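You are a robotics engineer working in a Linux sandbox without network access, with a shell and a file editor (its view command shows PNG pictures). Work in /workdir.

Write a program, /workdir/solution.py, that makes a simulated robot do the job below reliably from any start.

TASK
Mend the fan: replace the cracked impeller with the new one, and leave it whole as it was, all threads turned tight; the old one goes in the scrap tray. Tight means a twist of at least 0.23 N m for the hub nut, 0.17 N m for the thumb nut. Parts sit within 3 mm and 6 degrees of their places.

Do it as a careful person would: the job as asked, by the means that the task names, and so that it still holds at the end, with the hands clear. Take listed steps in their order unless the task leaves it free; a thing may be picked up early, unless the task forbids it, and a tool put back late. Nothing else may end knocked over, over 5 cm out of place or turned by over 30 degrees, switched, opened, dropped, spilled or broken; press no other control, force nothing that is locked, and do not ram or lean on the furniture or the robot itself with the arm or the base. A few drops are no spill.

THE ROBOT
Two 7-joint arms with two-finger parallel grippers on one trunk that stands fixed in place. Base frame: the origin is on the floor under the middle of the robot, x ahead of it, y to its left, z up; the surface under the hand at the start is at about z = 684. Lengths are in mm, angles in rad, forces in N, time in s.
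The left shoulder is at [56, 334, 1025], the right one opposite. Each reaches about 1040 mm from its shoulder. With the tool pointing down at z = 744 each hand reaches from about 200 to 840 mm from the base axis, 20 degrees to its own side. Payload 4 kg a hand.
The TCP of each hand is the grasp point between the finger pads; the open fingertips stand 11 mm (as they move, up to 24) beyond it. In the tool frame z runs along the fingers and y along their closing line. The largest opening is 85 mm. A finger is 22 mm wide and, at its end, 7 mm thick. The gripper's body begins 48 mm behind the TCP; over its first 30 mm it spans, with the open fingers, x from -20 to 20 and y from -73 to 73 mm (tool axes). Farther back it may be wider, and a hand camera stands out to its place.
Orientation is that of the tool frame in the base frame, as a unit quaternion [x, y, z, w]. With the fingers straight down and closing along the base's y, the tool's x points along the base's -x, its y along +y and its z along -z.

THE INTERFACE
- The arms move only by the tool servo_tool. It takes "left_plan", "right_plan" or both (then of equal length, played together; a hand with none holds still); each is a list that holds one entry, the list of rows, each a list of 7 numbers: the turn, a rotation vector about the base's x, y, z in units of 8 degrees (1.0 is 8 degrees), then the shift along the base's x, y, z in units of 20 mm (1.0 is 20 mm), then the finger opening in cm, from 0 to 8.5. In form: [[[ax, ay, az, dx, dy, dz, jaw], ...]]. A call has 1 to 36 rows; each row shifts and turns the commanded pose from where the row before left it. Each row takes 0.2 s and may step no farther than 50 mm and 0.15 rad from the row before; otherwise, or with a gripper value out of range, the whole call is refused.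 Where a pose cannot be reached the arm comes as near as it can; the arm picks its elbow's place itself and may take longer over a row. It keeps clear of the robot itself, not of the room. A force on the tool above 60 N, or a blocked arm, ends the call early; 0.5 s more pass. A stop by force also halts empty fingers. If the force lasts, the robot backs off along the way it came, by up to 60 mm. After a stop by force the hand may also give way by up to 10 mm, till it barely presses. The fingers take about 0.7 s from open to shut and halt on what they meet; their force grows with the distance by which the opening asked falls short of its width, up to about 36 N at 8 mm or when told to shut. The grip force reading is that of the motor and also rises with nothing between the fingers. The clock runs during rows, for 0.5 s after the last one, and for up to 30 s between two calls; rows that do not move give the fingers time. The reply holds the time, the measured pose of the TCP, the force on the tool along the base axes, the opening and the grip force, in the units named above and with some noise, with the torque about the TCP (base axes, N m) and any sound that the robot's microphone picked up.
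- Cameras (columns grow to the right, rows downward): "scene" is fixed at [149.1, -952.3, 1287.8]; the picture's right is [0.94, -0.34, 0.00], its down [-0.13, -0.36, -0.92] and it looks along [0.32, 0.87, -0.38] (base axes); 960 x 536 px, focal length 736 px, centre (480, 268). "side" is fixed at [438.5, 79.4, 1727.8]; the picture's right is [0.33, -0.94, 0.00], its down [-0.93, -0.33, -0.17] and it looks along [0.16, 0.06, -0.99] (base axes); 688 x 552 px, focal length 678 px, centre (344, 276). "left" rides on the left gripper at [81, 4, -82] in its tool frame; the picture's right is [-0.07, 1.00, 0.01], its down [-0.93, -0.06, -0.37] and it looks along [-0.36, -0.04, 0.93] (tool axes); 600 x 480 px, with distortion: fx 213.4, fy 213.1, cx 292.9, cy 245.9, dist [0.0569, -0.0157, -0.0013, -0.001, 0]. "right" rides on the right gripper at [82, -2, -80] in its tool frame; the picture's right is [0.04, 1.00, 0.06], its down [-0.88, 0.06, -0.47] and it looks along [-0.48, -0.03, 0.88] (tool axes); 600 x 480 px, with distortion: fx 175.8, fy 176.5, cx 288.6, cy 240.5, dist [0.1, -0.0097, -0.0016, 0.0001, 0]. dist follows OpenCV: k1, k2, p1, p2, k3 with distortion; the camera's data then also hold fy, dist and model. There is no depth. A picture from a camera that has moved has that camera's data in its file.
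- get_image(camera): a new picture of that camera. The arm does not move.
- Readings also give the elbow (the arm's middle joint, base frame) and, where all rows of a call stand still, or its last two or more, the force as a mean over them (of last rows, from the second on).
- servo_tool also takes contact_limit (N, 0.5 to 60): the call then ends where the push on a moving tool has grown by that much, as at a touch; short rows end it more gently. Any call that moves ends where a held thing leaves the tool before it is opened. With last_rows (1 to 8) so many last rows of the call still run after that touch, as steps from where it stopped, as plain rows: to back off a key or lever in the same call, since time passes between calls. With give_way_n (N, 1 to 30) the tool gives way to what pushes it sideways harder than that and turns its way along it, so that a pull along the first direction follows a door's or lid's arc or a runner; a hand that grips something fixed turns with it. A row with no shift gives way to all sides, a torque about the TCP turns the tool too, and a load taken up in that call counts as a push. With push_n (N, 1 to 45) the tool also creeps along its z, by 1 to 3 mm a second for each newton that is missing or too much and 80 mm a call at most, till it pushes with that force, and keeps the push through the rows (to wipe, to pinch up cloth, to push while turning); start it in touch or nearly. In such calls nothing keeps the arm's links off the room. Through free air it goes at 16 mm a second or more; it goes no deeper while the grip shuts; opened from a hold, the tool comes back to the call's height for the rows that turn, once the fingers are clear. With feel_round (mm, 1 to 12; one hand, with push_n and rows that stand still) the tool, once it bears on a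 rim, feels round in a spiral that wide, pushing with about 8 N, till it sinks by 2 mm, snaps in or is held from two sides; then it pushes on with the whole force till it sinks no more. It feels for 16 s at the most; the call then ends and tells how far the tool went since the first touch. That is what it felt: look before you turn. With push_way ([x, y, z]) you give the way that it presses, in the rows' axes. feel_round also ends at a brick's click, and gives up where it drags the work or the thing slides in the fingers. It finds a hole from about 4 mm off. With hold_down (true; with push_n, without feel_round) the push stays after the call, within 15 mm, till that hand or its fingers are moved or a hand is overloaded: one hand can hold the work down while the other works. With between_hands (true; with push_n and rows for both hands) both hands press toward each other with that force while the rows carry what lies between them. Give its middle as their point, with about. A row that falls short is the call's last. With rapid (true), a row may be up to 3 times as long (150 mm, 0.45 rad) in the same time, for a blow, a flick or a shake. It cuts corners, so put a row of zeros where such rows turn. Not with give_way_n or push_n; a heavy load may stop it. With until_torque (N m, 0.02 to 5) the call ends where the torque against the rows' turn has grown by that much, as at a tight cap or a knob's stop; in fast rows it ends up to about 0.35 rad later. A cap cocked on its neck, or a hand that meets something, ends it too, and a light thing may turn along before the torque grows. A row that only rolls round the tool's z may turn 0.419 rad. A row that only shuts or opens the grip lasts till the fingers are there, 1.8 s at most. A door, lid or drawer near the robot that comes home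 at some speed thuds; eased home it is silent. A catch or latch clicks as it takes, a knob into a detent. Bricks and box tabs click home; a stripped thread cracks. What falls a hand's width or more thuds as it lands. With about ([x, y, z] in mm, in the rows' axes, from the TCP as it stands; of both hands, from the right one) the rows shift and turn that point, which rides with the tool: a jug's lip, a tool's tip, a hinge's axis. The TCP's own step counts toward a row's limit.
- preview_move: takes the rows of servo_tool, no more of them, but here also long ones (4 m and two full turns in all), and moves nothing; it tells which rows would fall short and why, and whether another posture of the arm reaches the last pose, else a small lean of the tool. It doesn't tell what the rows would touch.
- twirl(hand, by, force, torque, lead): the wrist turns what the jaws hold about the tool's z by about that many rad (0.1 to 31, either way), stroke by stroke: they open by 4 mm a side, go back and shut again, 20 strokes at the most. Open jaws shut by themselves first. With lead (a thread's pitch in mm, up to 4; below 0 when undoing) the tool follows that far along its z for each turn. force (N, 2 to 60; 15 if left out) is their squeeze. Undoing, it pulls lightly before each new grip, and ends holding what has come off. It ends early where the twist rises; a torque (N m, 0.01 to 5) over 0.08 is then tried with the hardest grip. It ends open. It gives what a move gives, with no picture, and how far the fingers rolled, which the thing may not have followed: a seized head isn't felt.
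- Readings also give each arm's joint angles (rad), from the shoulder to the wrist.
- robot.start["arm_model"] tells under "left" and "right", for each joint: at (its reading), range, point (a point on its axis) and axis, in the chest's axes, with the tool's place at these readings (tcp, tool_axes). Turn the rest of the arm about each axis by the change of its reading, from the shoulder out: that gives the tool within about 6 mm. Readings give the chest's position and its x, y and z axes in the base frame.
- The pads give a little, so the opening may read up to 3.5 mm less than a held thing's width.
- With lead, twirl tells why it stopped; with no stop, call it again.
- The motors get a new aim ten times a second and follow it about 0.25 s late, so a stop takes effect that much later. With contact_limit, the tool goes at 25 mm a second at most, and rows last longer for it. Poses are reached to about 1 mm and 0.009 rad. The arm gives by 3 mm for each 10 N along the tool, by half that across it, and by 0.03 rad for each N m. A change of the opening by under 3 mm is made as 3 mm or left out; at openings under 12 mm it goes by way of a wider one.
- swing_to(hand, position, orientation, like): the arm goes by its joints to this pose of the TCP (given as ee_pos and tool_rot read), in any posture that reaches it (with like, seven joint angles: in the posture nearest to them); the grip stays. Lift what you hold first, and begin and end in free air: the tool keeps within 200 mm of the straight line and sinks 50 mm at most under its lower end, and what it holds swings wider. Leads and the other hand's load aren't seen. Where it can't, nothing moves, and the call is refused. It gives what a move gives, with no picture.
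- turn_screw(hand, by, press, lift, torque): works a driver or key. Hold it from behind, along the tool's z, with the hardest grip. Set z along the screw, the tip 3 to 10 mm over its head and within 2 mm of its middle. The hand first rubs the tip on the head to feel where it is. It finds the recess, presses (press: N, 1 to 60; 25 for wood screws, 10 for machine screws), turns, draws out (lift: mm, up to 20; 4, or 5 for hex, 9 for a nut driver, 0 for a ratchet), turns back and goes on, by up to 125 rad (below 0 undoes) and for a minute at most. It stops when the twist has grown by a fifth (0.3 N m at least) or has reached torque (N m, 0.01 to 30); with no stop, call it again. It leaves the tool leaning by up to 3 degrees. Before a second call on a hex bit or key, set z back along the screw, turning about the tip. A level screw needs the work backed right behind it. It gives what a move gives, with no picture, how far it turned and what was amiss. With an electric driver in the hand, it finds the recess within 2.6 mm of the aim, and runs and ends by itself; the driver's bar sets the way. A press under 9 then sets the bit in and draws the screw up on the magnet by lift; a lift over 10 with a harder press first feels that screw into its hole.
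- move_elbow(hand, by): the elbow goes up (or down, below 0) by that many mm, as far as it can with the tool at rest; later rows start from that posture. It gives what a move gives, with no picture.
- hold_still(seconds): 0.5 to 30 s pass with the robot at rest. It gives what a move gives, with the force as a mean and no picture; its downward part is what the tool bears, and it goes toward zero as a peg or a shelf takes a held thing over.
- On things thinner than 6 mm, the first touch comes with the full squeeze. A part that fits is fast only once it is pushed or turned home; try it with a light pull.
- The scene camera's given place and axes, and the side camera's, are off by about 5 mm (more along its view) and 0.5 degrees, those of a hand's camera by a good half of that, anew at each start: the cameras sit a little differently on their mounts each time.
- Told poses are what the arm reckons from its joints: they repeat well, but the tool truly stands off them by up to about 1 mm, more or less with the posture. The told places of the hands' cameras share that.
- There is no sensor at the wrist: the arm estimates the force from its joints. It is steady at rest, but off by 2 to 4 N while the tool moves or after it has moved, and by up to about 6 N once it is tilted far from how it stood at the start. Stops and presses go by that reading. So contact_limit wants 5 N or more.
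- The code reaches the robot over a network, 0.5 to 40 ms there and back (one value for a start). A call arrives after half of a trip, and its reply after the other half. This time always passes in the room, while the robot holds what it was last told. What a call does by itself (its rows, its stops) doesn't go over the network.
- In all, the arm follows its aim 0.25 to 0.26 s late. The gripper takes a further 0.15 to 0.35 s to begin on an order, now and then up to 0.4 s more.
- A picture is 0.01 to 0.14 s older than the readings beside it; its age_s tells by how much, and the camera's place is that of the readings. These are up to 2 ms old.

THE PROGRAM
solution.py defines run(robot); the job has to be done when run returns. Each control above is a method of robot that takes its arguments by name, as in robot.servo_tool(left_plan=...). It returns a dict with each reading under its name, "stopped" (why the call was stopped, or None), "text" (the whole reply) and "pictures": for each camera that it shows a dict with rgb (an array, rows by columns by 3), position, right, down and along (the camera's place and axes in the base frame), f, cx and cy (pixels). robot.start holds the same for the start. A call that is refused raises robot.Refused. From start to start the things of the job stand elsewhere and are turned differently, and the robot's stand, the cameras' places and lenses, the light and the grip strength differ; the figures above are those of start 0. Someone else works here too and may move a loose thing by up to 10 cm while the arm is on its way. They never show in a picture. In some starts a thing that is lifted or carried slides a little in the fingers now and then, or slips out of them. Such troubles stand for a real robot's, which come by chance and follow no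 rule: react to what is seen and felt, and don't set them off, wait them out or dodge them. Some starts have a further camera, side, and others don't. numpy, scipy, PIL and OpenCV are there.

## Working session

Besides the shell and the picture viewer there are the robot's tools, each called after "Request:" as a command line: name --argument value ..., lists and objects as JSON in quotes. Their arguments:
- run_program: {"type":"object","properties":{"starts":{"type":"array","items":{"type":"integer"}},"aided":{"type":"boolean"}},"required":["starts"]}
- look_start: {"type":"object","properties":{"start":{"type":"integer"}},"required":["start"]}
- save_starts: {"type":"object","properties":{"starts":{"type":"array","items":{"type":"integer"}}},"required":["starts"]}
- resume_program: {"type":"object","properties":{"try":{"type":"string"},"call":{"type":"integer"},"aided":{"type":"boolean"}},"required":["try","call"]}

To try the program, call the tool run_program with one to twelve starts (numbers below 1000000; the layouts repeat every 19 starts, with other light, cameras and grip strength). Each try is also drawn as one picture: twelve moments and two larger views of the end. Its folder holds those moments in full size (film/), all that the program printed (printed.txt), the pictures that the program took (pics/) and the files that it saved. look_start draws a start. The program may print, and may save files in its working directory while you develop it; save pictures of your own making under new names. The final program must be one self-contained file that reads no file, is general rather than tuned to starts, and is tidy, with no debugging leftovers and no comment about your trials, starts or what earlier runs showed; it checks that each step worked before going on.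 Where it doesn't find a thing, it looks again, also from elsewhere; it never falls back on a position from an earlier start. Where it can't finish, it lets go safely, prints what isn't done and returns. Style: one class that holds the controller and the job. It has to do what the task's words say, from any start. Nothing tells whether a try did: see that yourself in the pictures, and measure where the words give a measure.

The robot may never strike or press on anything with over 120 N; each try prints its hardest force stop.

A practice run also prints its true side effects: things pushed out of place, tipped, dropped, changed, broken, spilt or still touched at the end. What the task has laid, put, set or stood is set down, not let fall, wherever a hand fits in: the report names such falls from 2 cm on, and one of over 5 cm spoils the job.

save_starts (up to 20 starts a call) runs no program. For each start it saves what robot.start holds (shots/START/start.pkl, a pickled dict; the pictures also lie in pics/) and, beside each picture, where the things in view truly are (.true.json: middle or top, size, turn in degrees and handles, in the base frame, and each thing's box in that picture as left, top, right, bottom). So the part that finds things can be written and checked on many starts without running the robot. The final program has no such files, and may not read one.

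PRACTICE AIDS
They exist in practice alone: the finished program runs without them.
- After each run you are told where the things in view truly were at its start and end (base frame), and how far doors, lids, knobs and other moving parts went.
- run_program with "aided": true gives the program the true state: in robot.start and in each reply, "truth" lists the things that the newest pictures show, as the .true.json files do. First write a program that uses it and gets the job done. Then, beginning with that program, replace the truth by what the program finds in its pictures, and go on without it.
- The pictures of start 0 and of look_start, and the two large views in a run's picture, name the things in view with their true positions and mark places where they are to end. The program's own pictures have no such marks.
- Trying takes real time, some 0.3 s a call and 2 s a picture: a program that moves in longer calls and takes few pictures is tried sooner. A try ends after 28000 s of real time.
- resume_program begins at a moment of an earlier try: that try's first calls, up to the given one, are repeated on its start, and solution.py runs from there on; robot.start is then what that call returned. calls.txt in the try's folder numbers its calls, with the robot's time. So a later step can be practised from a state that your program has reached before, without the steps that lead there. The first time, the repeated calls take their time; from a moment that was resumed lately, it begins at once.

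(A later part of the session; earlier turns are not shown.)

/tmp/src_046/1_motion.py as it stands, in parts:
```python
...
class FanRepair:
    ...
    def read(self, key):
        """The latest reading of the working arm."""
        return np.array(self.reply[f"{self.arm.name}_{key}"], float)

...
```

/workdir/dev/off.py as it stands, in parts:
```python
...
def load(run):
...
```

```bash
cd /workdir && grep -n "force" runs/046_start182/log.txt | grep -v "'force': 20" | cut -c1-520; sed -n 780,880p runs/046_start182/log.txt | grep -v "vote" | sed 's/  */ /g; s/j123 \[[^]]*\]//; s/servo //' | cut -c1-200
```

```text
1143:  HEARD {'stopped': "stopped in row 18 (left hand): the force on the tool changed by as much as was asked; the commanded pose now lies on the row's line, as far along as the tool got", 'time_s': 1222.0, 'heard': 'snap', 'stops so far': '1, the hardest at 95 N', 'stopped in row 18 (left hand)': "the force on the tool changed by as much as was asked; the commanded pose now lies on the row's line, as far along as the tool got"}  snap
< look_round view
> pinpoint [thumb nut,[419.7 145. 804. ]] #437
 #438 804s l [348.7 183.9 873.6] yaw 153.0 F [-1. 0.4 0.1] Mz 0.1 w 84.7 0.1 j7 0.323  
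 #439 805s l [348.9 184.3 874.6] yaw 153.0 F [-1. 0.6 0. ] Mz 0.08 w 84.7 0.1 j7 0.323  
 #440 PIC
< pinpoint True
 CMP thumb nut [420. 144.6 804. ] err [ 0. -0.4 0. ] yaw 115.9 128.0 tilt 0
 #441 806s l [349.1 184.1 913.3] yaw 153.1 F [-0.3 0.6 -1.4] Mz -0.04 w 33.7 0.0 j7 0.236  
 #442 808s l [420.7 144.4 913.6] yaw 106.8 F [-0.6 1.5 -1.1] Mz -0.01 w 33.7 0.1 j7 0.984  
 #443 811s l [420.6 143.9 847.2] yaw 107.1 F [ 0.7 -0.2 -0.3] Mz -0.03 w 33.7 0.0 j7 1.051  {'contact_limit': 20} 
 #444 812s l [420.8 143.9 847.5] yaw 107.1 F [ 0.7 -0.2 -0.3] Mz -0.03 w 33.7 0.1 j7 1.051  
 #445 812s l [420.2 144.4 847.8] yaw 107.1 F [ 1.2 0.1 -0.4] Mz -0.04 w 33.7 0.0 j7 1.051  
 #446 815s l [420.3 145.1 830. ] yaw 107.1 F [-0.1 0.6 -1.2] Mz 0.06 w 33.7 0.1 j7 1.068  {'contact_limit': 6.0} 
 #447 816s l [420.3 145.2 830.1] yaw 107.1 F [ 0. 0.7 -1. ] Mz 0.06 w 22.9 49.6 j7 1.068  
 #448 817s l [420. 144.8 841.9] yaw 107.1 F [ 0.1 1.1 -1.7] Mz -0.13 w 22.9 49.8 j7 1.052  {'contact_limit': 12} 
 HELD thumb nut [-0.1 0.6 0.2] tilt 0 yaw 129.0
> insert [2.542,886.627] #448
 #449 818s l [419.4 145.1 860. ] yaw 107.1 F [-0.9 0.2 -2.4] Mz -0.03 w 22.9 50.1 j7 1.033  
 HELD thumb nut [0.5 0.3 0.1] tilt 0 yaw 129.0
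 #450 819s l [419.5 144.6 860. ] yaw 145.7 F [ 1.1 0.1 -1.2] Mz 0.05 w 0.0 41.1 j7 0.71  stopped in row 2 (left hand): the held thing left the tool; the commanded pose is now the measured one
 HELD thumb nut [ 7.1 -6.3 -29.9] tilt 0 yaw 170.0
!! insert RuntimeError('the left arm was stopped: stopped in row 2 (left hand): the held thing left the tool; the commanded pose is now the measured one')
!! start_thread RuntimeError('the left arm was stopped: stopped in row 2 (left hand): the held thing left the tool; the commanded pose is now the measured one')
!! screw_on RuntimeError('the left arm was stopped: stopped in row 2 (left hand): the held thing left the tool; the commanded pose is now the measured one')
> recover [False] #450
 #451 820s l [419.4 144.7 860.1] yaw 145.4 F [ 1. 0.1 -1.2] Mz 0.04 w 0.0 40.2 j7 0.712  
 HELD thumb nut [ 7.2 -6.4 -30. ] tilt 0 yaw 170.0
 #452 821s l [419.4 144.7 860.2] yaw 145.4 F [ 0.9 0.1 -1.2] Mz 0.04 w 5.9 0.1 j7 0.712  
> untangle [] #452
 #453 822s l [419.1 144.9 895.6] yaw 145.4 F [-0.4 0.6 -2.4] Mz -0.22 w 5.9 0.1 j7 0.648  
 #454 823s l [419.1 144.9 895.2] yaw 145.4 F [-0.3 0.7 -2.4] Mz -0.21 w 5.9 0.0 j7 0.648  
 #455 824s l [ 419.3 144.5 1039.1] yaw 145.6 F [ 0.4 1. -0.5] Mz -0.08 w 5.9 0.1 j7 0.466  
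 #456 828s l swing [ 429.7 269.8 1079.3] yaw 179.9 F [ 1. 0.5 -2. ] Mz -0.13 w 5.9 0.1 j7 -0.18  {'position': [430.0, 270.0, 1079.0370621035954]} 
> stand_up [thumb nut] #456
> locate [thumb nut] #456
> look_round [[419.8 144.4 804. ]] #456
 #457 830s l [371.9 171.9 997.9] yaw 152.9 F [ 0.8 0.5 -2.4] Mz 0.05 w 5.9 0.1 j7 -0.066  
 #458 832s l [372. 172.1 998. ] yaw 152.9 F [ 0.8 0.4 -2.4] Mz 0.06 w 85.1 0.2 j7 -0.065  
 #459 PIC
< look_round view
> pinpoint [thumb nut,[419.8 144.4 804. ]] #459
 #460 833s l [348.8 183.9 873.9] yaw 152.9 F [ 1.1 -1.7 -0.3] Mz 0.11 w 85.1 0.0 j7 -0.15  
 #461 834s l [348.7 184.1 874.4] yaw 152.9 F [ 1.2 -1.6 -0.5] Mz 0.1 w 85.1 0.1 j7 -0.15  
 #462 PIC
< pinpoint True
 CMP thumb nut [427.2 137.9 804. ] err [ 0.2 -0.1 0. ] yaw -111.1 170.0 tilt 0
> is_upright [thumb nut] #462
> feel_height [[427.2 137.9 819.6],12] #462
 #463 836s l [348.8 184.1 874.4] yaw 152.9 F [ 1.1 -1.6 -0.6] Mz 0.11 w 0.0 26.3 j7 -0.15  
 #464 837s l [348.9 183.7 927.8] yaw 152.9 F [ 1.3 1.2 -2.2] Mz -0.01 w 0.0 26.4 j7 -0.094  
 #465 839s l [427.8 138.2 927.8] yaw 106.5 F [ 0.1 0.5 -0.7] Mz -0.06 w 0.0 26.1 j7 0.593  
 #466 842s l [427.3 138.6 855.9] yaw 106.6 F [ 0.4 1.4 -0.8] Mz 0.01 w 0.0 26.2 j7 0.531  {'contact_limit': 20} 
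 #467 844s l [427.8 138.7 843.9] yaw 106.6 F [-0.9 1.7 0. ] Mz -0.09 w 0.0 28.0 j7 0.518  {'contact_limit': 6.0} TOUCH
 #468 846s l [427.8 138.6 843.8] yaw 106.6 F [-1.1 1.9 -0.2] Mz -0.11 w 0.0 26.4 j7 0.518  {'contact_limit': 6.0} TOUCH
 #469 846s l [427.4 138.6 855.5] yaw 106.6 F [-1.2 0.7 -0.8] Mz -0.28 w 0.0 26.3 j7 0.529  
< feel_height 819.837
 #470 848s l [427.4 138.6 855.5] yaw 106.7 F [-1.2 0.7 -0.9] Mz -0.27 w 32.8 0.1 j7 0.529  
 #471 850s l [427.7 138.2 840.7] yaw 106.6 F [-0.7 0.8 -0.8] Mz 0.01 w 32.8 0.1 j7 0.515  {'contact_limit': 6.0} 
 #472 852s l [427.6 138.3 840.6] yaw 106.6 F [-0.7 0.6 -0.8] Mz 0.01 w 22.4 29.3 j7 0.515  
 #473 853s l [427.6 138.3 840.6] yaw 106.6 F [-0.8 0.7 -0.8] Mz 0.01 w 33.2 0.0 j7 0.515  
 #474 854s l [427.6 138.3 861.7] yaw 106.6 F [-1. 0.2 -3.2] Mz -0.22 w 33.2 0.1 j7 0.536  
< is_upright True
> screw_on [thumb nut] #474
> start_thread [thumb nut] #474
> pick [thumb nut] #474
> locate [thumb nut] #474
> look_round [[427.2 137.9 804. ]] #474
 #475 855s l [427.9 138.5 927.7] yaw 106.7 F [ 0. 0.6 -2.9] Mz -0.05 w 33.2 0.0 j7 0.593  
 #476 856s l [379.5 165.7 998.3] yaw 152.3 F [-0.3 1.6 -2.4] Mz -0.08 w 33.2 0.1 j7 -0.065  
 #477 858s l [379.6 165.9 998.2] yaw 152.3 F [-0.5 1.1 -2.1] Mz -0.07 w 85.1 0.0 j7 -0.063  
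 #478 PIC
< look_round view
> pinpoint [thumb nut,[427.2 137.9 804. ]] #478
 #479 859s l [356.8 177.3 873.3] yaw 152.3 F [-0.6 2.2 -1. ] Mz 0.07 w 85.1 0.0 j7 -0.145  
 #480 860s l [357.2 177.5 874.1] yaw 152.3 F [-0.6 1.9 -1. ] Mz 0.05 w 85.1 0.1 j7 -0.145  
 #481 PIC
< pinpoint True
 CMP thumb nut [428.1 138.1 804. ] err [0.1 0.1 0. ] yaw -111.1 168.0 tilt 0
 #482 862s l [356.7 177.5 928.7] yaw 152.3 F [ 0.3 2.2 -2.6] Mz -0.1 w 33.2 0.0 j7 -0.091  
 #483 863s l [428.6 139.3 928.6] yaw 106.6 F [ 1. 0.5 -1. ] Mz -0.02 w 33.2 0.2 j7 0.595  
 #484 867s l [428.2 138.9 848.6] yaw 106.7 F [ 0. 0.5 -0.1] Mz 0.27 w 33.2 0.0 j7 0.518  {'contact_limit': 20} 
 #485 868s l [428.1 138.9 848.8] yaw 106.8 F [ 0. 0.5 -0.1] Mz 0.27 w 33.2 0.0 j7 0.518  
 #486 869s l [428.1 138.9 848.8] yaw 106.8 F [ 0. 0.5 -0.1] Mz 0.27 w 33.2 0.1 j7 0.518  
 #487 870s l [428.4 137.5 848.7] yaw 106.3 F [-0.1 0.5 -0.6] Mz 0.23 w 33.2 0.2 j7 0.524  
 #488 871s l [428.4 137.5 848.6] yaw 106.3 F [ 0.2 0.2 -1.1] Mz 0.19 w 33.2 0.1 j7 0.534  
 #489 872s l [427.3 138. 848.5] yaw 106.8 F [ 0.6 0. -1.7] Mz 0.12 w 33.2 0.0 j7 0.525  
 #490 874s l [427.8 138.5 830.7] yaw 106.8 F [0.5 0.3 0.4] Mz 0.16 w 33.2 0.0 j7 0.51  {'contact_limit': 6.0} 
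```

```bash
cd /workdir && sed -n 596,640p runs/046_start173/log.txt | grep -v "vote" | sed 's/  */ /g; s/j123 \[[^]]*\]//; s/servo //' | cut -c1-200
```

```text
 CMP new impeller [ 421.5 -267.8 825.9] err [ 0.5 -0.8 -0.1] yaw -81.8 73.0 tilt 0
 #334 649s r [ 347.1 -287.3 947.8] yaw -170.1 F [-2. 0.8 2.6] Mz -0.07 w 43.5 0.0 j7 -0.03  
 #335 650s r [ 421.8 -268.7 947. ] yaw -170.2 F [-2.2 3. 0.1] Mz 0.07 w 43.5 0.0 j7 -0.122  
 #336 650s r [ 421.6 -268.8 931.2] yaw -170.2 F [-1.7 0.7 0.7] Mz 0.13 w 43.5 0.1 j7 -0.134  
 #337 653s r [ 421.9 -269. 879.3] yaw -170.2 F [-2.6 1.4 0.4] Mz 0.18 w 43.5 0.1 j7 -0.202  {'contact_limit': 20} 
 #338 654s r [ 421.8 -269.1 879.2] yaw -170.2 F [-2.6 1.4 0.6] Mz 0.16 w 43.5 0.1 j7 -0.202  
 #339 655s r [ 421.7 -267.9 879.4] yaw -170.2 F [-1. 1.6 0.5] Mz 0.08 w 43.5 0.2 j7 -0.195  
 #340 657s r [ 421.6 -268.1 866.5] yaw -170.2 F [-1.6 1.6 0.9] Mz 0.06 w 43.5 0.2 j7 -0.208  {'contact_limit': 6.0} 
 #341 658s r [ 421.6 -268.1 866.6] yaw -170.2 F [-1.8 1.6 0.9] Mz 0.05 w 32.0 34.5 j7 -0.208  
 #342 660s r [ 421.3 -267.9 878.1] yaw -170.2 F [-1.6 1.2 1.1] Mz -0.32 w 32.0 35.2 j7 -0.195  {'contact_limit': 12} 
 HELD new impeller [-1.3 0.9 -0.4] tilt 0 yaw 73.0
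> set_down [[372. 28. 825.9]] #342
 #343 661s r [ 421.6 -267.9 932.3] yaw -170.2 F [-1.3 1.5 0.2] Mz -0.17 w 32.0 34.8 j7 -0.14  
 HELD new impeller [-0.6 0.9 0.4] tilt 0 yaw 73.0
 #344 664s r [372.2 28.1 930.4] yaw -170.2 F [-1.3 2.1 0. ] Mz 0.07 w 32.0 34.9 j7 -0.897  
 HELD new impeller [-1.2 0.9 -0.7] tilt 0 yaw 73.0
 #345 666s r [372.5 27.9 930.8] yaw -108.0 F [-1.9 0.2 1.3] Mz 0.05 w 32.0 34.5 j7 -0.318  
 HELD new impeller [-0.5 -0.9 -0.1] tilt 0 yaw 135.0
 #346 667s r [372.5 28.3 926.9] yaw -108.0 F [-1.2 0.6 1.4] Mz 0.16 w 31.6 34.6 j7 -0.319  {'contact_limit': 6.0} TOUCH
 HELD new impeller [-1.5 -1.3 -5.2] tilt 5 yaw 135.0
 #347 668s r [372.9 28.1 926.4] yaw -108.0 F [-1. 1.2 0.9] Mz 0.1 w 31.6 35.0 j7 -0.318  {'contact_limit': 6.0} TOUCH
 HELD new impeller [-1.9 -1.1 -6.7] tilt 6 yaw 134.0
!! set_down RuntimeError('the new impeller found no footing')
!! put_on RuntimeError('the new impeller found no footing')
> recover [False] #347
 #348 669s r [373.8 28.1 926.2] yaw -108.0 F [-1.3 0.6 0.9] Mz 0.14 w 31.6 34.7 j7 -0.316  
 HELD new impeller [-0.8 -1.1 -6.5] tilt 6 yaw 134.0
 #349 670s r [373.7 28.2 926.2] yaw -108.0 F [-1.2 0.6 0.8] Mz 0.12 w 31.6 33.9 j7 -0.316  {'contact_limit': 12} 
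 HELD new impeller [-1.7 -1.2 -6.5] tilt 6 yaw 134.0
> free_spot [new impeller,[right]] #349
< free_spot [ 584. -160. 825.9]
> set_down [[ 584. -160. 825.9]] #349
 #350 671s r [373.9 28.1 930.6] yaw -108.0 F [-0.8 0.7 1.5] Mz 0.0 w 31.6 34.6 j7 -0.311  
 HELD new impeller [-0.9 -1.1 -5.9] tilt 6 yaw 134.0
 #351 674s r [ 584.7 -161.7 896.7] yaw -108.0 F [-1.8 0.6 0.6] Mz -0.08 w 31.6 34.6 j7 0.29  
 HELD new impeller [-1.7 -1.3 -6. ] tilt 6 yaw 134.0
 #352 675s r [ 584. -161.2 897.6] yaw -162.1 F [-1.3 1.3 0.4] Mz 0.03 w 31.6 34.2 j7 -0.319  
 HELD new impeller [-2. 0.2 -5.9] tilt 6 yaw 80.0
 #353 679s r [ 584.4 -160.4 867. ] yaw -161.8 F [0.3 1.6 2.2] Mz 0.26 w 31.6 34.6 j7 -0.333  {'contact_limit': 6.0} TOUCH
 HELD new impeller [-1.4 0.4 -1.3] tilt 1 yaw 80.0
 #354 681s r [ 584.6 -160.2 867. ] yaw -161.7 F [0. 1.4 1.4] Mz 0.2 w 31.6 34.0 j7 -0.333  {'contact_limit': 6.0} TOUCH
 HELD new impeller [-0.6 0.2 -1.3] tilt 1 yaw 80.0
 #355 682s r [ 584.6 -160.6 867.2] yaw -161.7 F [-0.5 1.3 2. ] Mz 0.11 w 43.5 0.1 j7 -0.33  
 #356 683s r [ 584.2 -160.9 886.8] yaw -161.7 F [-1.1 -0.1 1. ] Mz -0.2 w 43.5 0.0 j7 -0.316  
> untangle [] #356
```

```bash
cd /workdir && grep -n "stopped\|HEARD" runs/046_start182/log.txt | sed 's/  */ /g' | cut -c1-480; echo; grep -n "free_spot\|set_down\|CMP" runs/046_start173/log.txt | sed 's/  */ /g' | cut -c1-150 | head -70
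```

```text
83: HEARD {'stopped': None, 'time_s': 102.9, 'heard': 'pop'} pop
693: #392 751s l twirl [571.7 50.8 904.6] yaw 140.1 F [ 0. -0.8 -1.3] Mz -0.1 w 36.3 0.0 j7 0.531 j123 [0.827, 0.824, 0.682] {'by': 6.0, 'force': 20, 'torque': 0.34, 'lead': 1.1} fingers rolled: 0.017|strokes: 2|stopped: the twist at the wrist rose to the torque asked for
803: #450 819s l servo [419.5 144.6 860. ] yaw 145.7 F [ 1.1 0.1 -1.2] Mz 0.05 w 0.0 41.1 j7 0.71 j123 [1.084, 0.592, 0.887] stopped in row 2 (left hand): the held thing left the tool; the commanded pose is now the measured one
805:!! insert RuntimeError('the left arm was stopped: stopped in row 2 (left hand): the held thing left the tool; the commanded pose is now the measured one')
806:!! start_thread RuntimeError('the left arm was stopped: stopped in row 2 (left hand): the held thing left the tool; the commanded pose is now the measured one')
807:!! screw_on RuntimeError('the left arm was stopped: stopped in row 2 (left hand): the held thing left the tool; the commanded pose is now the measured one')
914: #510 911s l servo [566.9 -17.3 908.9] yaw -138.4 F [-1.5 -1.8 -1.4] Mz 0.09 w 22.9 17.4 j7 -1.244 j123 [0.672, 0.841, 0.173] {'until_torque': 0.3} stopped in row 4 (left hand): the torque grew by the amount asked; the commanded pose is now the measured one
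943: #539 980s l twirl [566.2 -17.6 909.4] yaw -24.4 F [ 0.1 0.6 -0.5] Mz -0.2 w 34.3 0.1 j7 3.026 j123 [0.66, 0.833, 0.136] {'by': 6.0, 'force': 20, 'torque': 0.27, 'lead': 1.1} stopped: the force on the tool passed its limit at 95 N (the readings are from after the stop); the commanded pose is now the measured one|fingers rolled: 2.967|strokes: 2
948: #544 1001s l twirl [567.2 -17.1 909.7] yaw 144.6 F [-1.1 -0.9 -0.8] Mz -0.09 w 34.1 0.1 j7 0.421 j123 [0.97, 0.956, 0.934] {'by': 6.0, 'force': 20, 'torque': 0.27, 'lead': 1.1} fingers rolled: 0.908|strokes: 2|stopped: the twist at the wrist rose to the torque asked for
1049: #616 1145s l twirl [575.6 119.8 909.9] yaw 138.9 F [ 0.3 0.7 -1.7] Mz 0.0 w 34.1 0.1 j7 0.689 j123 [0.756, 0.768, 0.709] {'by': 6.0, 'force': 20, 'torque': 0.27, 'lead': 1.1} fingers rolled: 0.192|strokes: 2|stopped: the twist at the wrist rose to the torque asked for
1143: HEARD {'stopped': "stopped in row 18 (left hand): the force on the tool changed by as much as was asked; the commanded pose now lies on the row's line, as far along as the tool got", 'time_s': 1222.0, 'heard': 'snap', 'stops so far': '1, the hardest at 95 N', 'stopped in row 18 (left hand)': "the force on the tool changed by as much as was asked; the commanded pose now lies on the row's line, as far along as the tool got"} snap

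43:> free_spot [hub nut,[left]] #37
44:< free_spot [372. 32. 823.1]
57:> free_spot [new impeller,[left,right]] #45
58:< free_spot [372. 28. 825.9]
61:> free_spot [front disc,[left]] #45
62:< free_spot [ 328. -132. 825.9]
72:> free_spot [front disc,[left]] #49
73:< free_spot [ 328. -132. 825.9]
89:> set_down [[ 328. -132. 825.9]] #58
113: CMP thumb nut [540.5 -43.5 897.5] err [ 0.5 0.5 -0.5] yaw 0.0 -87.0 tilt 0
120: CMP thumb nut [533.4 103.1 897.5] err [ 0.4 0.1 -0.5] yaw 0.0 -87.0 tilt 0
123:> free_spot [thumb nut,[left]] #75
124:< free_spot [ 488. -164. 825.9]
134:> free_spot [thumb nut,[left]] #78
135:< free_spot [ 488. -164. 825.9]
202:> set_down [[ 488. -164. 825.9]] #133
217:> free_spot [thumb nut,[left]] #140
218:< free_spot [372. 124. 825.9]
231:> free_spot [thumb nut,[left]] #144
232:< free_spot [372. 124. 825.9]
297:> set_down [[372. 124. 825.9]] #197
312:> free_spot [guard,[left]] #204
313:< free_spot [684. 240. 825.9]
329:> free_spot [guard,[left]] #208
330:< free_spot [684. 240. 825.9]
340:> set_down [[684. 240. 825.9]] #215
355:> free_spot [hub nut,[left]] #222
356:< free_spot [312. 104. 825.9]
373:> free_spot [hub nut,[left]] #226
374:< free_spot [312. 104. 825.9]
425:> set_down [[312. 104. 825.9]] #265
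432:!! set_down RuntimeError('the left arm was stopped: stopped in row 6 (left hand): the held thing left the tool; the commanded pose is now the meas
465: CMP hub nut [311. 102.7 825.9] err [-0. -0.3 -0.1] yaw -48.1 157.0 tilt 0
503: CMP scrap tray [468.9 261.7 825.9] err [-0.1 -0.3 -0.1] yaw 0.0 131.0 tilt 0
512:> set_down [[468.9 261.7 829.5]] #299
533:> free_spot [new impeller,[left,right]] #311
534:< free_spot [372. 28. 825.9]
549:> free_spot [new impeller,[left,right]] #314
550:< free_spot [372. 28. 825.9]
594: CMP new impeller [ 421.5 -267.8 825.9] err [ 0.5 -0.8 -0.1] yaw -81.8 73.0 tilt 0
596: CMP new impeller [ 421.5 -267.8 825.9] err [ 0.5 -0.8 -0.1] yaw -81.8 73.0 tilt 0
607:> set_down [[372. 28. 825.9]] #342
618:!! set_down RuntimeError('the new impeller found no footing')
625:> free_spot [new impeller,[right]] #349
626:< free_spot [ 584. -160. 825.9]
627:> set_down [[ 584. -160. 825.9]] #349
648:> free_spot [new impeller,[left,right]] #360
649:< free_spot [372. 28. 825.9]
665:> free_spot [new impeller,[left,right]] #363
666:< free_spot [220. 64. 825.9]
681:> free_spot [new impeller,[left,right]] #366
682:< free_spot [220. 64. 825.9]
707: CMP new impeller [ 584.4 -161. 825.9] err [ 0.4 -0. -0.1] yaw -75.4 80.0 tilt 0
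716:> set_down [[220. 64. 825.9]] #379
758: CMP new impeller [220.2 65.9 825.9] err [ 1.2 0.9 -0.1] yaw -25.4 129.0 tilt 0
812: CMP hub nut [311.1 101.9 825.9] err [ 0.1 -0.1 -0.1] yaw -48.1 157.0 tilt 0
924: CMP guard [685.6 240.1 825.9] err [ 0.6 0.1 -0.1] yaw -63.6 -63.0 tilt 0
964: CMP guard [536.4 29.6 893.5] err [ 0.4 -0.4 -0.5] yaw -87.3 -87.0 tilt 0
985: CMP thumb nut [ 489.2 -165.1 825.9] err [ 0.2 -0.1 -0.1] yaw 143.3 63.0 tilt 0
1105: CMP thumb nut [372.2 122.7 825.9] err [ 0.2 -0.3 -0.1] yaw 112.5 29.0 tilt 0
1230: CMP front disc [327.3 -63.5 825.9] err [ 0.3 -0.5 -0.1] yaw -113.1 -113.0 tilt 0
```

```bash
cd /workdir && sed -n 895,952p runs/046_start182/log.txt | grep -v "vote" | sed 's/  */ /g; s/j123 \[[^]]*\]//; s/servo //' | cut -c1-200; echo; sed -n 533,550p runs/046_start173/log.txt | sed 's/  */ /g; s/j123 \[[^]]*\]//; s/servo //' | cut -c1-200;  sed -n 648,682p runs/046_start173/log.txt | sed 's/  */ /g; s/j123 \[[^]]*\]//; s/servo //' | cut -c1-200; grep END runs/046_start182/log.txt
```

```text
 #498 886s l [566.9 -16.6 925.2] yaw 145.8 F [-0.8 0.2 -1.3] Mz 0.12 w 22.0 50.4 j7 0.031  
 HELD thumb nut [-0.3 0.9 0.5] tilt 0 yaw -153.0
 #499 887s l [567.1 -16.6 925.2] yaw 145.8 F [-1. 0.4 -1.9] Mz 0.09 w 22.0 50.1 j7 0.033  
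 HELD thumb nut [-0.5 0.9 -0.5] tilt 1 yaw -153.0
 #500 890s l [566.9 -17.1 911.5] yaw 145.8 F [-0.6 0.3 0.4] Mz 0.14 w 22.0 49.9 j7 0.033  {'contact_limit': 6.0} TOUCH
 HELD thumb nut [-0.3 0.4 0.2] tilt 0 yaw -153.0
 #501 891s l [566.9 -17.1 911.5] yaw 145.8 F [-0.7 0.1 0.5] Mz 0.14 w 22.0 49.9 j7 0.033  {'contact_limit': 6.0} TOUCH
 HELD thumb nut [-0.3 0.4 0.2] tilt 0 yaw -153.0
 #502 894s l [566.9 -17. 911.6] yaw -59.7 F [-2.9 1.6 -1.8] Mz -0.26 w 22.4 49.4 j7 -2.274  
 HELD thumb nut [ 0.3 -0.4 0.1] tilt 0 yaw -151.0
 #503 899s l [567. -17. 910.9] yaw -8.8 F [-1.7 -1.2 3.7] Mz 0.01 w 22.0 49.4 j7 2.187  {'until_torque': 0.4} 
 HELD thumb nut [ 0.5 -0.1 -0.2] tilt 0 yaw -100.0
 #504 900s l [567. -17. 910.9] yaw -8.8 F [-0.2 -3.1 -5. ] Mz 0.0 w 22.0 49.9 j7 2.187  
 HELD thumb nut [ 0.5 -0.1 -0.2] tilt 0 yaw -100.0
 #505 901s l [567.6 -16.8 909.8] yaw -8.8 F [ 0. 0.3 -0.3] Mz 0.02 w 29.3 0.1 j7 2.189  
 #506 902s l [567.2 -16.9 915.2] yaw -8.8 F [-0.3 1.2 -1.1] Mz -0.15 w 29.3 0.0 j7 2.194  
 #507 907s l [567.4 -17.1 914.8] yaw -59.6 F [-0.4 1.1 -2.2] Mz -0.1 w 29.3 0.0 j7 -2.229  
 #508 908s l [567.9 -16.9 908.9] yaw -59.6 F [-0.2 0.8 -1.5] Mz -0.02 w 29.3 0.1 j7 -2.224  
 #509 909s l [567.3 -17.3 909.2] yaw -59.7 F [-1.3 -1.3 -1.7] Mz -0.05 w 22.9 17.7 j7 -2.222  
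 #510 911s l [566.9 -17.3 908.9] yaw -138.4 F [-1.5 -1.8 -1.4] Mz 0.09 w 22.9 17.4 j7 -1.244  {'until_torque': 0.3} stopped in row 4 (left hand): the torque grew by the amount asked; the commanded pos
 #511 912s l [567.6 -16.3 908.9] yaw -138.4 F [-0.4 -0.5 -1.6] Mz 0.09 w 28.8 0.0 j7 -1.243  
 #512 913s l [568. -16.5 914.9] yaw -138.4 F [-0.6 0.1 -2.2] Mz -0.09 w 28.8 0.0 j7 -1.244  
 #513 914s l [567.7 -16.6 915.7] yaw -59.6 F [-0.8 -0.2 -2.5] Mz 0.11 w 28.8 0.1 j7 -2.22  
 #514 915s l [567.6 -16.7 909.2] yaw -59.9 F [-0.4 -0.1 -2.1] Mz 0.18 w 28.8 0.1 j7 -2.213  
 #515 916s l [567.1 -17. 909.1] yaw -59.5 F [-0.7 -3.1 -2.3] Mz 0.13 w 22.0 18.2 j7 -2.218  
 #516 922s l [567.2 -16.9 908.4] yaw -9.2 F [-3. -0.4 -0.7] Mz -0.02 w 22.0 17.9 j7 2.203  {'until_torque': 0.3} 
 #517 923s l [567.9 -16.4 909.9] yaw -9.1 F [-0.9 0.5 0.5] Mz -0.15 w 29.3 0.0 j7 2.206  
 #518 924s l [567.7 -16.6 915.3] yaw -9.1 F [-1.3 0.1 -3. ] Mz -0.18 w 29.3 0.0 j7 2.211  
 #519 929s l [567.7 -16.9 915.3] yaw -59.4 F [ 0.1 0.8 -1.4] Mz 0.06 w 29.3 0.0 j7 -2.25  
 #520 930s l [567.4 -16.5 909.7] yaw -59.5 F [-0.2 0.3 -0.9] Mz 0.09 w 29.3 0.2 j7 -2.243  
 #521 931s l [567. -16.7 909.8] yaw -59.6 F [-1.2 -1.2 -0.7] Mz 0.06 w 22.9 18.8 j7 -2.243  
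 #522 936s l [567.5 -16.9 908.6] yaw -9.2 F [-0.9 -0.5 1.4] Mz -0.04 w 22.4 17.6 j7 2.201  {'until_torque': 0.3} 
 #523 937s l [567.6 -16.9 908.3] yaw -9.2 F [-0.5 -1.1 -1.6] Mz -0.07 w 28.4 0.1 j7 2.201  
 #524 938s l [567.6 -16.6 915.1] yaw -9.1 F [-0.3 1.2 -1.7] Mz -0.18 w 28.4 0.1 j7 2.208  
 #525 943s l [567.4 -17.8 915.2] yaw -59.5 F [-0.9 1.2 -2. ] Mz 0.0 w 28.4 0.0 j7 -2.251  
 #526 944s l [568.1 -16.7 908. ] yaw -59.7 F [-1. 1.8 -1.1] Mz 0.04 w 28.4 0.1 j7 -2.243  
 #527 945s l [567.1 -17. 909.1] yaw -59.7 F [-2.2 0. -1.5] Mz -0.02 w 22.9 18.9 j7 -2.243  
 #528 951s l [567. -16.9 908.3] yaw -9.1 F [-2.3 -1.8 -1.3] Mz 0.0 w 22.9 18.8 j7 2.189  {'until_torque': 0.3} 
 #529 952s l [567.7 -16.9 910.3] yaw -9.1 F [ 0.3 1. -1.8] Mz -0.02 w 28.8 0.0 j7 2.194  
 #530 953s l [567.7 -16.8 915.6] yaw -9.1 F [ 0.5 1.3 -1.9] Mz -0.14 w 28.8 0.0 j7 2.199  
 #531 958s l [567.1 -17.1 916.9] yaw -59.3 F [-1.5 -0.8 -1.9] Mz -0.13 w 28.8 0.0 j7 -2.224  
 #532 959s l [567.9 -16.7 910.2] yaw -59.5 F [-2.2 0.2 -1.1] Mz 0.05 w 28.8 0.2 j7 -2.215  
 #533 960s l [567.2 -17. 910.1] yaw -59.6 F [-2.9 -1.8 -1.5] Mz 0.03 w 22.9 17.6 j7 -2.213  
 #534 965s l [567.2 -16.9 909.4] yaw -9.1 F [-1.7 -0.3 0.9] Mz 0.04 w 22.9 17.6 j7 2.231  {'until_torque': 0.3} 
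 #535 966s l [567.2 -16.6 909.3] yaw -8.9 F [-0.7 -0.9 -0.4] Mz 0.03 w 28.8 0.1 j7 2.231  
 #536 967s l [567.3 -16.2 915.1] yaw -8.9 F [ 0. -0.4 -2.7] Mz -0.16 w 28.8 0.0 j7 2.236  
 #537 969s l [567.9 -16.7 914.8] yaw 145.8 F [ 0.1 0. -3. ] Mz -0.03 w 28.8 0.0 j7 0.387  
 #538 970s l [567.4 -16.9 909.3] yaw 145.7 F [ 0.2 -0.6 -1.8] Mz 0.1 w 28.8 0.0 j7 0.391  
 #539 980s l twirl [566.2 -17.6 909.4] yaw -24.4 F [ 0.1 0.6 -0.5] Mz -0.2 w 34.3 0.1 j7 3.026  {'by': 6.0, 'force': 20, 'torque': 0.27, 'lead': 1.1} stopped: the force on the tool passed its limit at
 #540 981s l [567.3 -17.2 909.7] yaw -24.4 F [-0.8 0.5 -0.5] Mz -0.17 w 29.3 0.1 j7 2.993  
 #541 982s l [567. -16.9 915.8] yaw -24.4 F [-0.8 0.2 -0.9] Mz -0.32 w 29.3 0.0 j7 2.991  
 #542 985s l [566.8 -17.3 916. ] yaw 145.8 F [-0.3 0.3 -1.4] Mz -0.04 w 29.3 0.1 j7 0.44  
 #543 986s l [567.3 -17.2 909.5] yaw 145.6 F [-1.1 0.2 -0.1] Mz 0.08 w 29.3 0.0 j7 0.445  
 #544 1001s l twirl [567.2 -17.1 909.7] yaw 144.6 F [-1.1 -0.9 -0.8] Mz -0.09 w 34.1 0.1 j7 0.421  {'by': 6.0, 'force': 20, 'torque': 0.27, 'lead': 1.1} fingers rolled: 0.908|strokes: 2|stopped: the t
 #545 1002s l [567.2 -17.1 909.7] yaw 144.6 F [-1.1 -0.8 -0.7] Mz -0.1 w 29.3 0.0 j7 0.421  
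 #546 1003s l [566.8 -16.3 915. ] yaw 144.6 F [-0.5 -0.4 -1.3] Mz -0.2 w 29.3 0.0 j7 0.417  
 #547 1003s l [566.8 -16.4 915. ] yaw 145.6 F [ 0.2 -0.6 -1.5] Mz -0.18 w 29.3 0.1 j7 0.4  
 #548 1004s l [567.2 -16.7 909. ] yaw 145.6 F [ 0.7 -0.7 -0.6] Mz 0.03 w 29.3 0.1 j7 0.405  

> free_spot [new impeller,[left,right]] #311
< free_spot [372. 28. 825.9]
> look_round [[372. 28. 825.9]] #311
 #312 621s r [ 322.4 -36.5 1020. ] yaw -130.8 F [-2.4 1.4 1.3] Mz -0.05 w 85.2 0.1 j7 -0.119  
 #313 623s r [ 322.3 -36.5 1019.9] yaw -130.8 F [-2.4 1.4 1.3] Mz -0.03 w 85.2 0.1 j7 -0.12  
 #314 PIC
 vote white [ 333.7 -128.9 825.9] 0.96
 vote grey [616.3 171.3 825.9] 0.00
 vote grey [565.3 229.8 825.9] 0.00
 vote brass [ 497.9 -163.3 825.9] 0.98
 vote brass [379.2 127.8 825.9] 0.99
 vote red [317. 105.7 825.9] 0.99
 vote blue [ 433.1 -269. 825.9] 0.56
 vote red [476.9 249.7 825.9] 0.00
 vote red [504.9 189.7 825.9] 0.00
< look_round view
> free_spot [new impeller,[left,right]] #314
< free_spot [372. 28. 825.9]
> free_spot [new impeller,[left,right]] #360
< free_spot [372. 28. 825.9]
> look_round [[372. 28. 825.9]] #360
 #361 691s r [ 321.2 -36.4 1020.2] yaw -131.0 F [-0.6 1.2 1.6] Mz -0.14 w 43.5 0.1 j7 -0.239  
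 #362 693s r [ 321.3 -36.1 1020.4] yaw -131.2 F [-1.8 1.9 1.5] Mz -0.11 w 84.8 0.0 j7 -0.237  
 #363 PIC
 vote white [ 323.2 -145.4 825.9] 0.09
 vote white [326.2 -64.4 825.9] 0.95
 vote grey [616.3 171.3 825.9] 0.00
 vote grey [562.3 232.8 825.9] 0.00
 vote brass [ 491.9 -169.3 825.9] 0.98
 vote brass [373.2 123.3 825.9] 0.99
 vote red [311. 101.2 825.9] 0.99
 vote blue [ 589.1 -166.2 825.9] 0.59
 vote red [468.9 249.7 825.9] 0.00
 vote red [500.9 181.7 825.9] 0.00
< look_round view
> free_spot [new impeller,[left,right]] #363
< free_spot [220. 64. 825.9]
> look_round [[220. 64. 825.9]] #363
 #364 694s r [ 219.3 -13.1 1020.9] yaw -112.4 F [-0.9 2.1 0.5] Mz -0.06 w 84.8 0.0 j7 -0.166  
 #365 695s r [ 220. -13.4 1020.7] yaw -112.6 F [-1.3 2.3 0.1] Mz -0.07 w 84.8 0.0 j7 -0.162  
 #366 PIC
 vote white [327.7 -65.9 825.9] 0.94
 vote grey [616.3 171.3 825.9] 0.00
 vote grey [595.3 315.3 825.9] 0.00
 vote brass [ 494.9 -170.8 825.9] 0.97
 vote brass [374.7 123.3 825.9] 0.98
 vote red [311. 101.2 825.9] 0.99
 vote blue [ 590.6 -167.7 825.9] 0.64
 vote red [356.9 149.7 825.9] 0.00
 vote red [484.9 177.7 825.9] 0.01
< look_round view
> free_spot [new impeller,[left,right]] #366
< free_spot [220. 64. 825.9]
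END table 804.0370621035954 wide 1.0432318219601888 tall 1.147082334132694 fan [571.7  51.5 804. ] trim [[2.18, -0.11, 0.96, 0.03, -0.52, -0.0], [-2.71, 1.04, 0.0, 0.0, 0.0, 0.0]]
```

```bash
cd /workdir && grep -h "twirl" runs/03[6-9]_*/log.txt runs/04*/log.txt | grep "0.27" | sed -E 's/.*fingers rolled: ([-0-9.]+)\|strokes: ([0-9]+).*/\1/' | sort -n | tr '\n' ' '; echo; grep -l "passed its limit" runs/0[2-4]*/log.txt; grep -h "passed its limit" runs/0[2-4]*/log.txt | grep -v '!!' | sed 's/  */ /g' | cut -c1-260
```

```text
0.0 0.017 0.017 0.017 0.017 0.017 0.017 0.017 0.017 0.017 0.017 0.017 0.017 0.017 0.017 0.035 0.035 0.035 0.035 0.035 0.035 0.035 0.035 0.035 0.035 0.035 0.035 0.035 0.035 0.035 0.035 0.035 0.035 0.122 0.14 0.14 0.14 0.14 0.14 0.175 0.175 0.175 0.175 0.175 0.175 0.175 0.175 0.175 0.175 0.192 0.192 0.192 0.192 0.192 0.192 0.192 0.192 0.192 0.192 0.192 0.192 0.227 0.262 0.279 0.279 0.297 0.349 0.367 0.367 0.384 0.384 0.471 0.471 0.471 0.489 0.489 0.506 0.541 0.541 0.541 0.716 0.733 0.733 0.908 0.96 1.239 1.239 1.239 1.728 2.042 2.356 2.635 2.967 3.665 3.91 4.136 4.643 4.73 6.004 
runs/021_start26/log.txt
runs/032_start54/log.txt
runs/046_start182/log.txt
 #523 1088s r servo [491.5 1.6 777.2] yaw -142.3 F [-1.3 1.4 1.7] Mz -0.09 w 85.5 0.1 j7 -0.04 stopped in row 1 (right hand): the force on the tool passed its limit at 60 N (the readings are from after the stop); the commanded pose is now the measured one
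 #524 921s l servo [542.8 -24.3 758.7] yaw 108.8 F [-4. -1.3 6.5] Mz 0.03 w 0.0 71.1 j7 0.159 j5 0.665 stopped in row 1 (left hand): the force on the tool passed its limit at 100 N (the readings are from after the stop); the commanded pose is now the measured 
 #558 966s l servo [543.6 -24.8 758.5] yaw 108.6 F [-2.8 -0.3 5.6] Mz 0.09 w 0.0 68.8 j7 0.152 j5 0.679 stopped in row 1 (left hand): the force on the tool passed its limit at 108 N (the readings are from after the stop); the commanded pose is now the measured
 #539 980s l twirl [566.2 -17.6 909.4] yaw -24.4 F [ 0.1 0.6 -0.5] Mz -0.2 w 34.3 0.1 j7 3.026 j123 [0.66, 0.833, 0.136] {'by': 6.0, 'force': 20, 'torque': 0.27, 'lead': 1.1} stopped: the force on the tool passed its limit at 95 N (the readings are from after 
```

```bash
cd /workdir && python3 - <<'EOF'
import pickle
f=open('runs/046_start182/views.pkl','rb')
while True:
    try: n,d=pickle.load(f)
    except EOFError: break
for t in d['truth']: print(t)
EOF
grep -h "twirl" runs/03[6-9]_*/log.txt runs/04*/log.txt | grep "'torque': 0.34" | sed -E 's/.*fingers rolled: ([-0-9.]+)\|strokes: ([0-9]+).*/\1/' | sort -n | tr '\n' ' '; ls runs/042_start166/film runs/042_start166/pics | tr '\n' ' '; ls dev
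```

```text
{'name': 'new impeller', 'centre': [573.0, 52.0, 865.0], 'size': [89.0, 87.0, 27.0], 'yaw': -93.0, 'tilt': 0, 'foot_top_z': [851.0, 879.0]}
{'name': 'finger guard', 'centre': [572.0, 52.0, 896.0], 'size': [160.0, 104.0, 42.0], 'yaw': -94.0, 'tilt': 0, 'foot_top_z': [875.0, 917.0]}
{'name': 'hub nut', 'centre': [572.0, 52.0, 887.0], 'size': [24.0, 24.0, 17.0], 'yaw': 138.0, 'tilt': 0, 'foot_top_z': [879.0, 896.0]}
{'name': 'thumb nut', 'centre': [567.0, -17.0, 887.0], 'size': [22.0, 22.0, 16.0], 'yaw': 174.0, 'tilt': 0, 'foot_top_z': [880.0, 895.0]}
{'name': 'front disc', 'centre': [401.0, -108.0, 849.0], 'size': [157.0, 157.0, 89.0], 'yaw': -117.0, 'tilt': 0, 'foot_top_z': [804.0, 893.0]}
{'name': 'cracked impeller', 'centre': [664.0, 236.0, 822.0], 'size': [89.0, 87.0, 27.0], 'yaw': -74.0, 'tilt': 0, 'foot_top_z': [808.0, 836.0]}
0.017 0.017 0.017 0.017 0.017 0.017 0.017 0.017 0.017 0.017 0.035 0.035 0.035 0.035 0.035 0.035 0.122 0.122 0.14 0.14 0.14 0.14 0.14 0.175 0.175 0.175 0.175 0.175 0.192 0.192 0.192 0.192 0.192 0.192 0.262 0.279 0.297 0.367 0.506 0.541 0.541 0.541 0.716 2.199 3.124 4.294 4.363 4.433 5.044 6.004 6.004 6.004 runs/042_start166/film: 00_0s.png 01_51s.png 02_96s.png 03_138s.png 04_229s.png 05_319s.png 06_502s.png 07_699s.png 08_873s.png 09_1027s.png 10_1280s.png 11_1475s.png  runs/042_start166/pics: 000_left.json 000_left.png 000_right.json 000_right.png 000_scene.json 000_scene.png 000_side.json 000_side.png 002_right.json 002_right.png 006_right.json 006_right.png 009_right.json 009_right.png 013_left.json 013_left.png 017_left.json 017_left.png 020_left.json 020_left.png 027_left.json 027_left.png 031_left.json 031_left.png 035_left.json 035_left.png 038_left.json 038_left.png 062_left.json 062_left.png 087_left.json 087_left.png 090_left.json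 090_left.png 093_left.json 093_left.png 097_left.json 097_left.png 174_left.json 174_left.png 179_left.json 179_left.png 196_left.json 196_left.png 270_left.json 270_left.png 288_left.json 288_left.png 343_right.json 343_right.png 346_right.json 346_right.png 351_left.json 351_left.png 372_right.json 372_right.png 375_right.json 375_right.png 378_right.json 378_right.png 382_right.json 382_right.png 386_right.json 386_right.png 406_right.json 406_right.png 410_left.json 410_left.png 414_left.json 414_left.png 439_left.json 439_left.png 442_left.json 442_left.png 514_left.json 514_left.png 517_left.json 517_left.png 543_left.json 543_left.png 546_left.json 546_left.png 550_left.json 550_left.png 639_left.json 639_left.png 642_left.json 642_left.png 730_left.json 730_left.png 733_left.json 733_left.png 736_left.json 736_left.png 740_left.json 740_left.png 744_left.json 744_left.png 747_left.json 747_left.png 790_left.json 790_left.png 793_left.json 793_left.png 797_left.json 797_left.png 801_left.json 801_left.png 806_left.json 806_left.png 810_left.json 810_left.png around.py
base0.py
brush.py
drops.sh
ed.py
held.py
ins.py
lg.py
off.py
pr.py
t_disc.py
t_fallen.py
tail.py
truth.py
vk.py
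x_all.py
x_drop.py
x_imp.py
x_pull.py
x_res.py
x_slip.py
x_stock.py
x_t.py
```

```bash
cd /workdir && cat > dev/phase.py <<'EOF'
import pickle,glob,re,collections,sys
rows=collections.defaultdict(list)
for d in sorted(glob.glob('runs/0[3-9]*_start*')):
    if int(d[5:8])<int(sys.argv[1]): continue
    try: f=open(d+'/views.pkl','rb')
    except: continue
    if 'mended' not in open(d+'/printed.txt').read(): continue
    V=[]
    while True:
        try: V.append(pickle.load(f)[1]['truth'])
        except EOFError: break
    last={}
    for T in V:
        g=[t for t in T if t['name']=='finger guard']
        for t in T:
            if t['name']=='hub nut': last['hub']=(t['yaw'],t['tilt'])
    fan=[t for T in V[:12] for t in T if t['name']=='front disc'][0]['centre']
    for T in V[-5:]:
        for t in T:
            if t['name']=='thumb nut': last['L' if t['centre'][1]>fan[1] else 'R']=(t['yaw'],t['tilt'])
    s=int(d.split('start')[1]); rows[s%19].append((d[5:8],s,last))
for k in sorted(rows):
    print(k, ' | '.join('%s:%s'%(n,[int(r[2][n][0]) if r[2][n][1]<5 else 'T%d'%r[2][n][1] for r in rows[k] if n in r[2]]) for n in ('hub','L','R')), [r[1] for r in rows[k]])
EOF
python3 dev/phase.py 33
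python3 - <<'EOF'
from PIL import Image
ims=[Image.open('/workdir/runs/042_start166/pics/%s_left.png'%n) for n in ('179','550','642','733')]
W=Image.new('RGB',(1200,960))
for i,im in enumerate(ims): W.paste(im,((i%2)*600,(i//2)*480))
W.save('/tmp/a.png')
EOF
```

```text
0 hub:[-141, -149, -151] | L:[-150, -141, -177] | R:[-159, -159, -131] [114, 133, 152]
1 hub:[-21, -23, -11, -25] | L:[-47, -42, -29, -49] | R:[-19, -38, -53, -12] [115, 134, 153, 172]
2 hub:[153, 102, -128] | L:[118, 145, 131] | R:[135, 126, 145] [135, 154, 173]
3 hub:[39, -28, 32, 37] | L:[30, 15, 14, 17] | R:[17, 14, 21, 30] [117, 136, 155, 174]
4 hub:[158, 151, 144] | L:[171, 136, 120] | R:[139, 146, 142] [42, 156, 175]
5 hub:[-166, -173, -163, -165] | L:[168, 163, 158, 176] | R:[-168, -171, -177, 170] [119, 138, 157, 176]
6 hub:[-145, -143, -135] | L:[-143, -162, -111] | R:[-112, -166, -139] [139, 158, 177]
7 hub:[70, -63, -72, -67] | L:[-93, -93, -55, -74] | R:[-92, -78, -78, -94] [121, 140, 159, 178]
8 hub:[119, 120, 67] | L:[98, 84, 51] | R:[111, 122, 121] [122, 141, 179]
9 hub:[-142, -139, -129] | L:[-163, -144, -144] | R:[-130, -130, -133] [123, 142, 180]
10 hub:[110, 106, 116] | L:[21, 21, 19] | R:[31, 47, 34] [124, 143, 181]
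11 hub:[136, 132, 130, 138] | L:[108, 168, 166, 109] | R:[137, 158, 127, 174] [125, 144, 163, 182]
12 hub:[21, 22, 21, 24] | L:[20, 18, 63, -17] | R:[19, 35, 16, 3] [126, 145, 145, 183]
13 hub:[-117, -133] | L:[177, -137] | R:[-121, -126] [127, 146]
14 hub:[180, 128] | L:[149, 158] | R:[168, 173] [128, 147]
15 hub:[150, 149] | L:[132, 147] | R:[167, 154] [129, 148]
16 hub:[-31, -41] | L:[-62, -67] | R:[-41, -46] [130, 149]
17 hub:[168, -51] | L:[155, 150] | R:[-162, 178] [131, 150]
18 hub:[140, -78, 144] | L:[99, 113, 142] | R:[138, 169, 136] [113, 132, 151]
```

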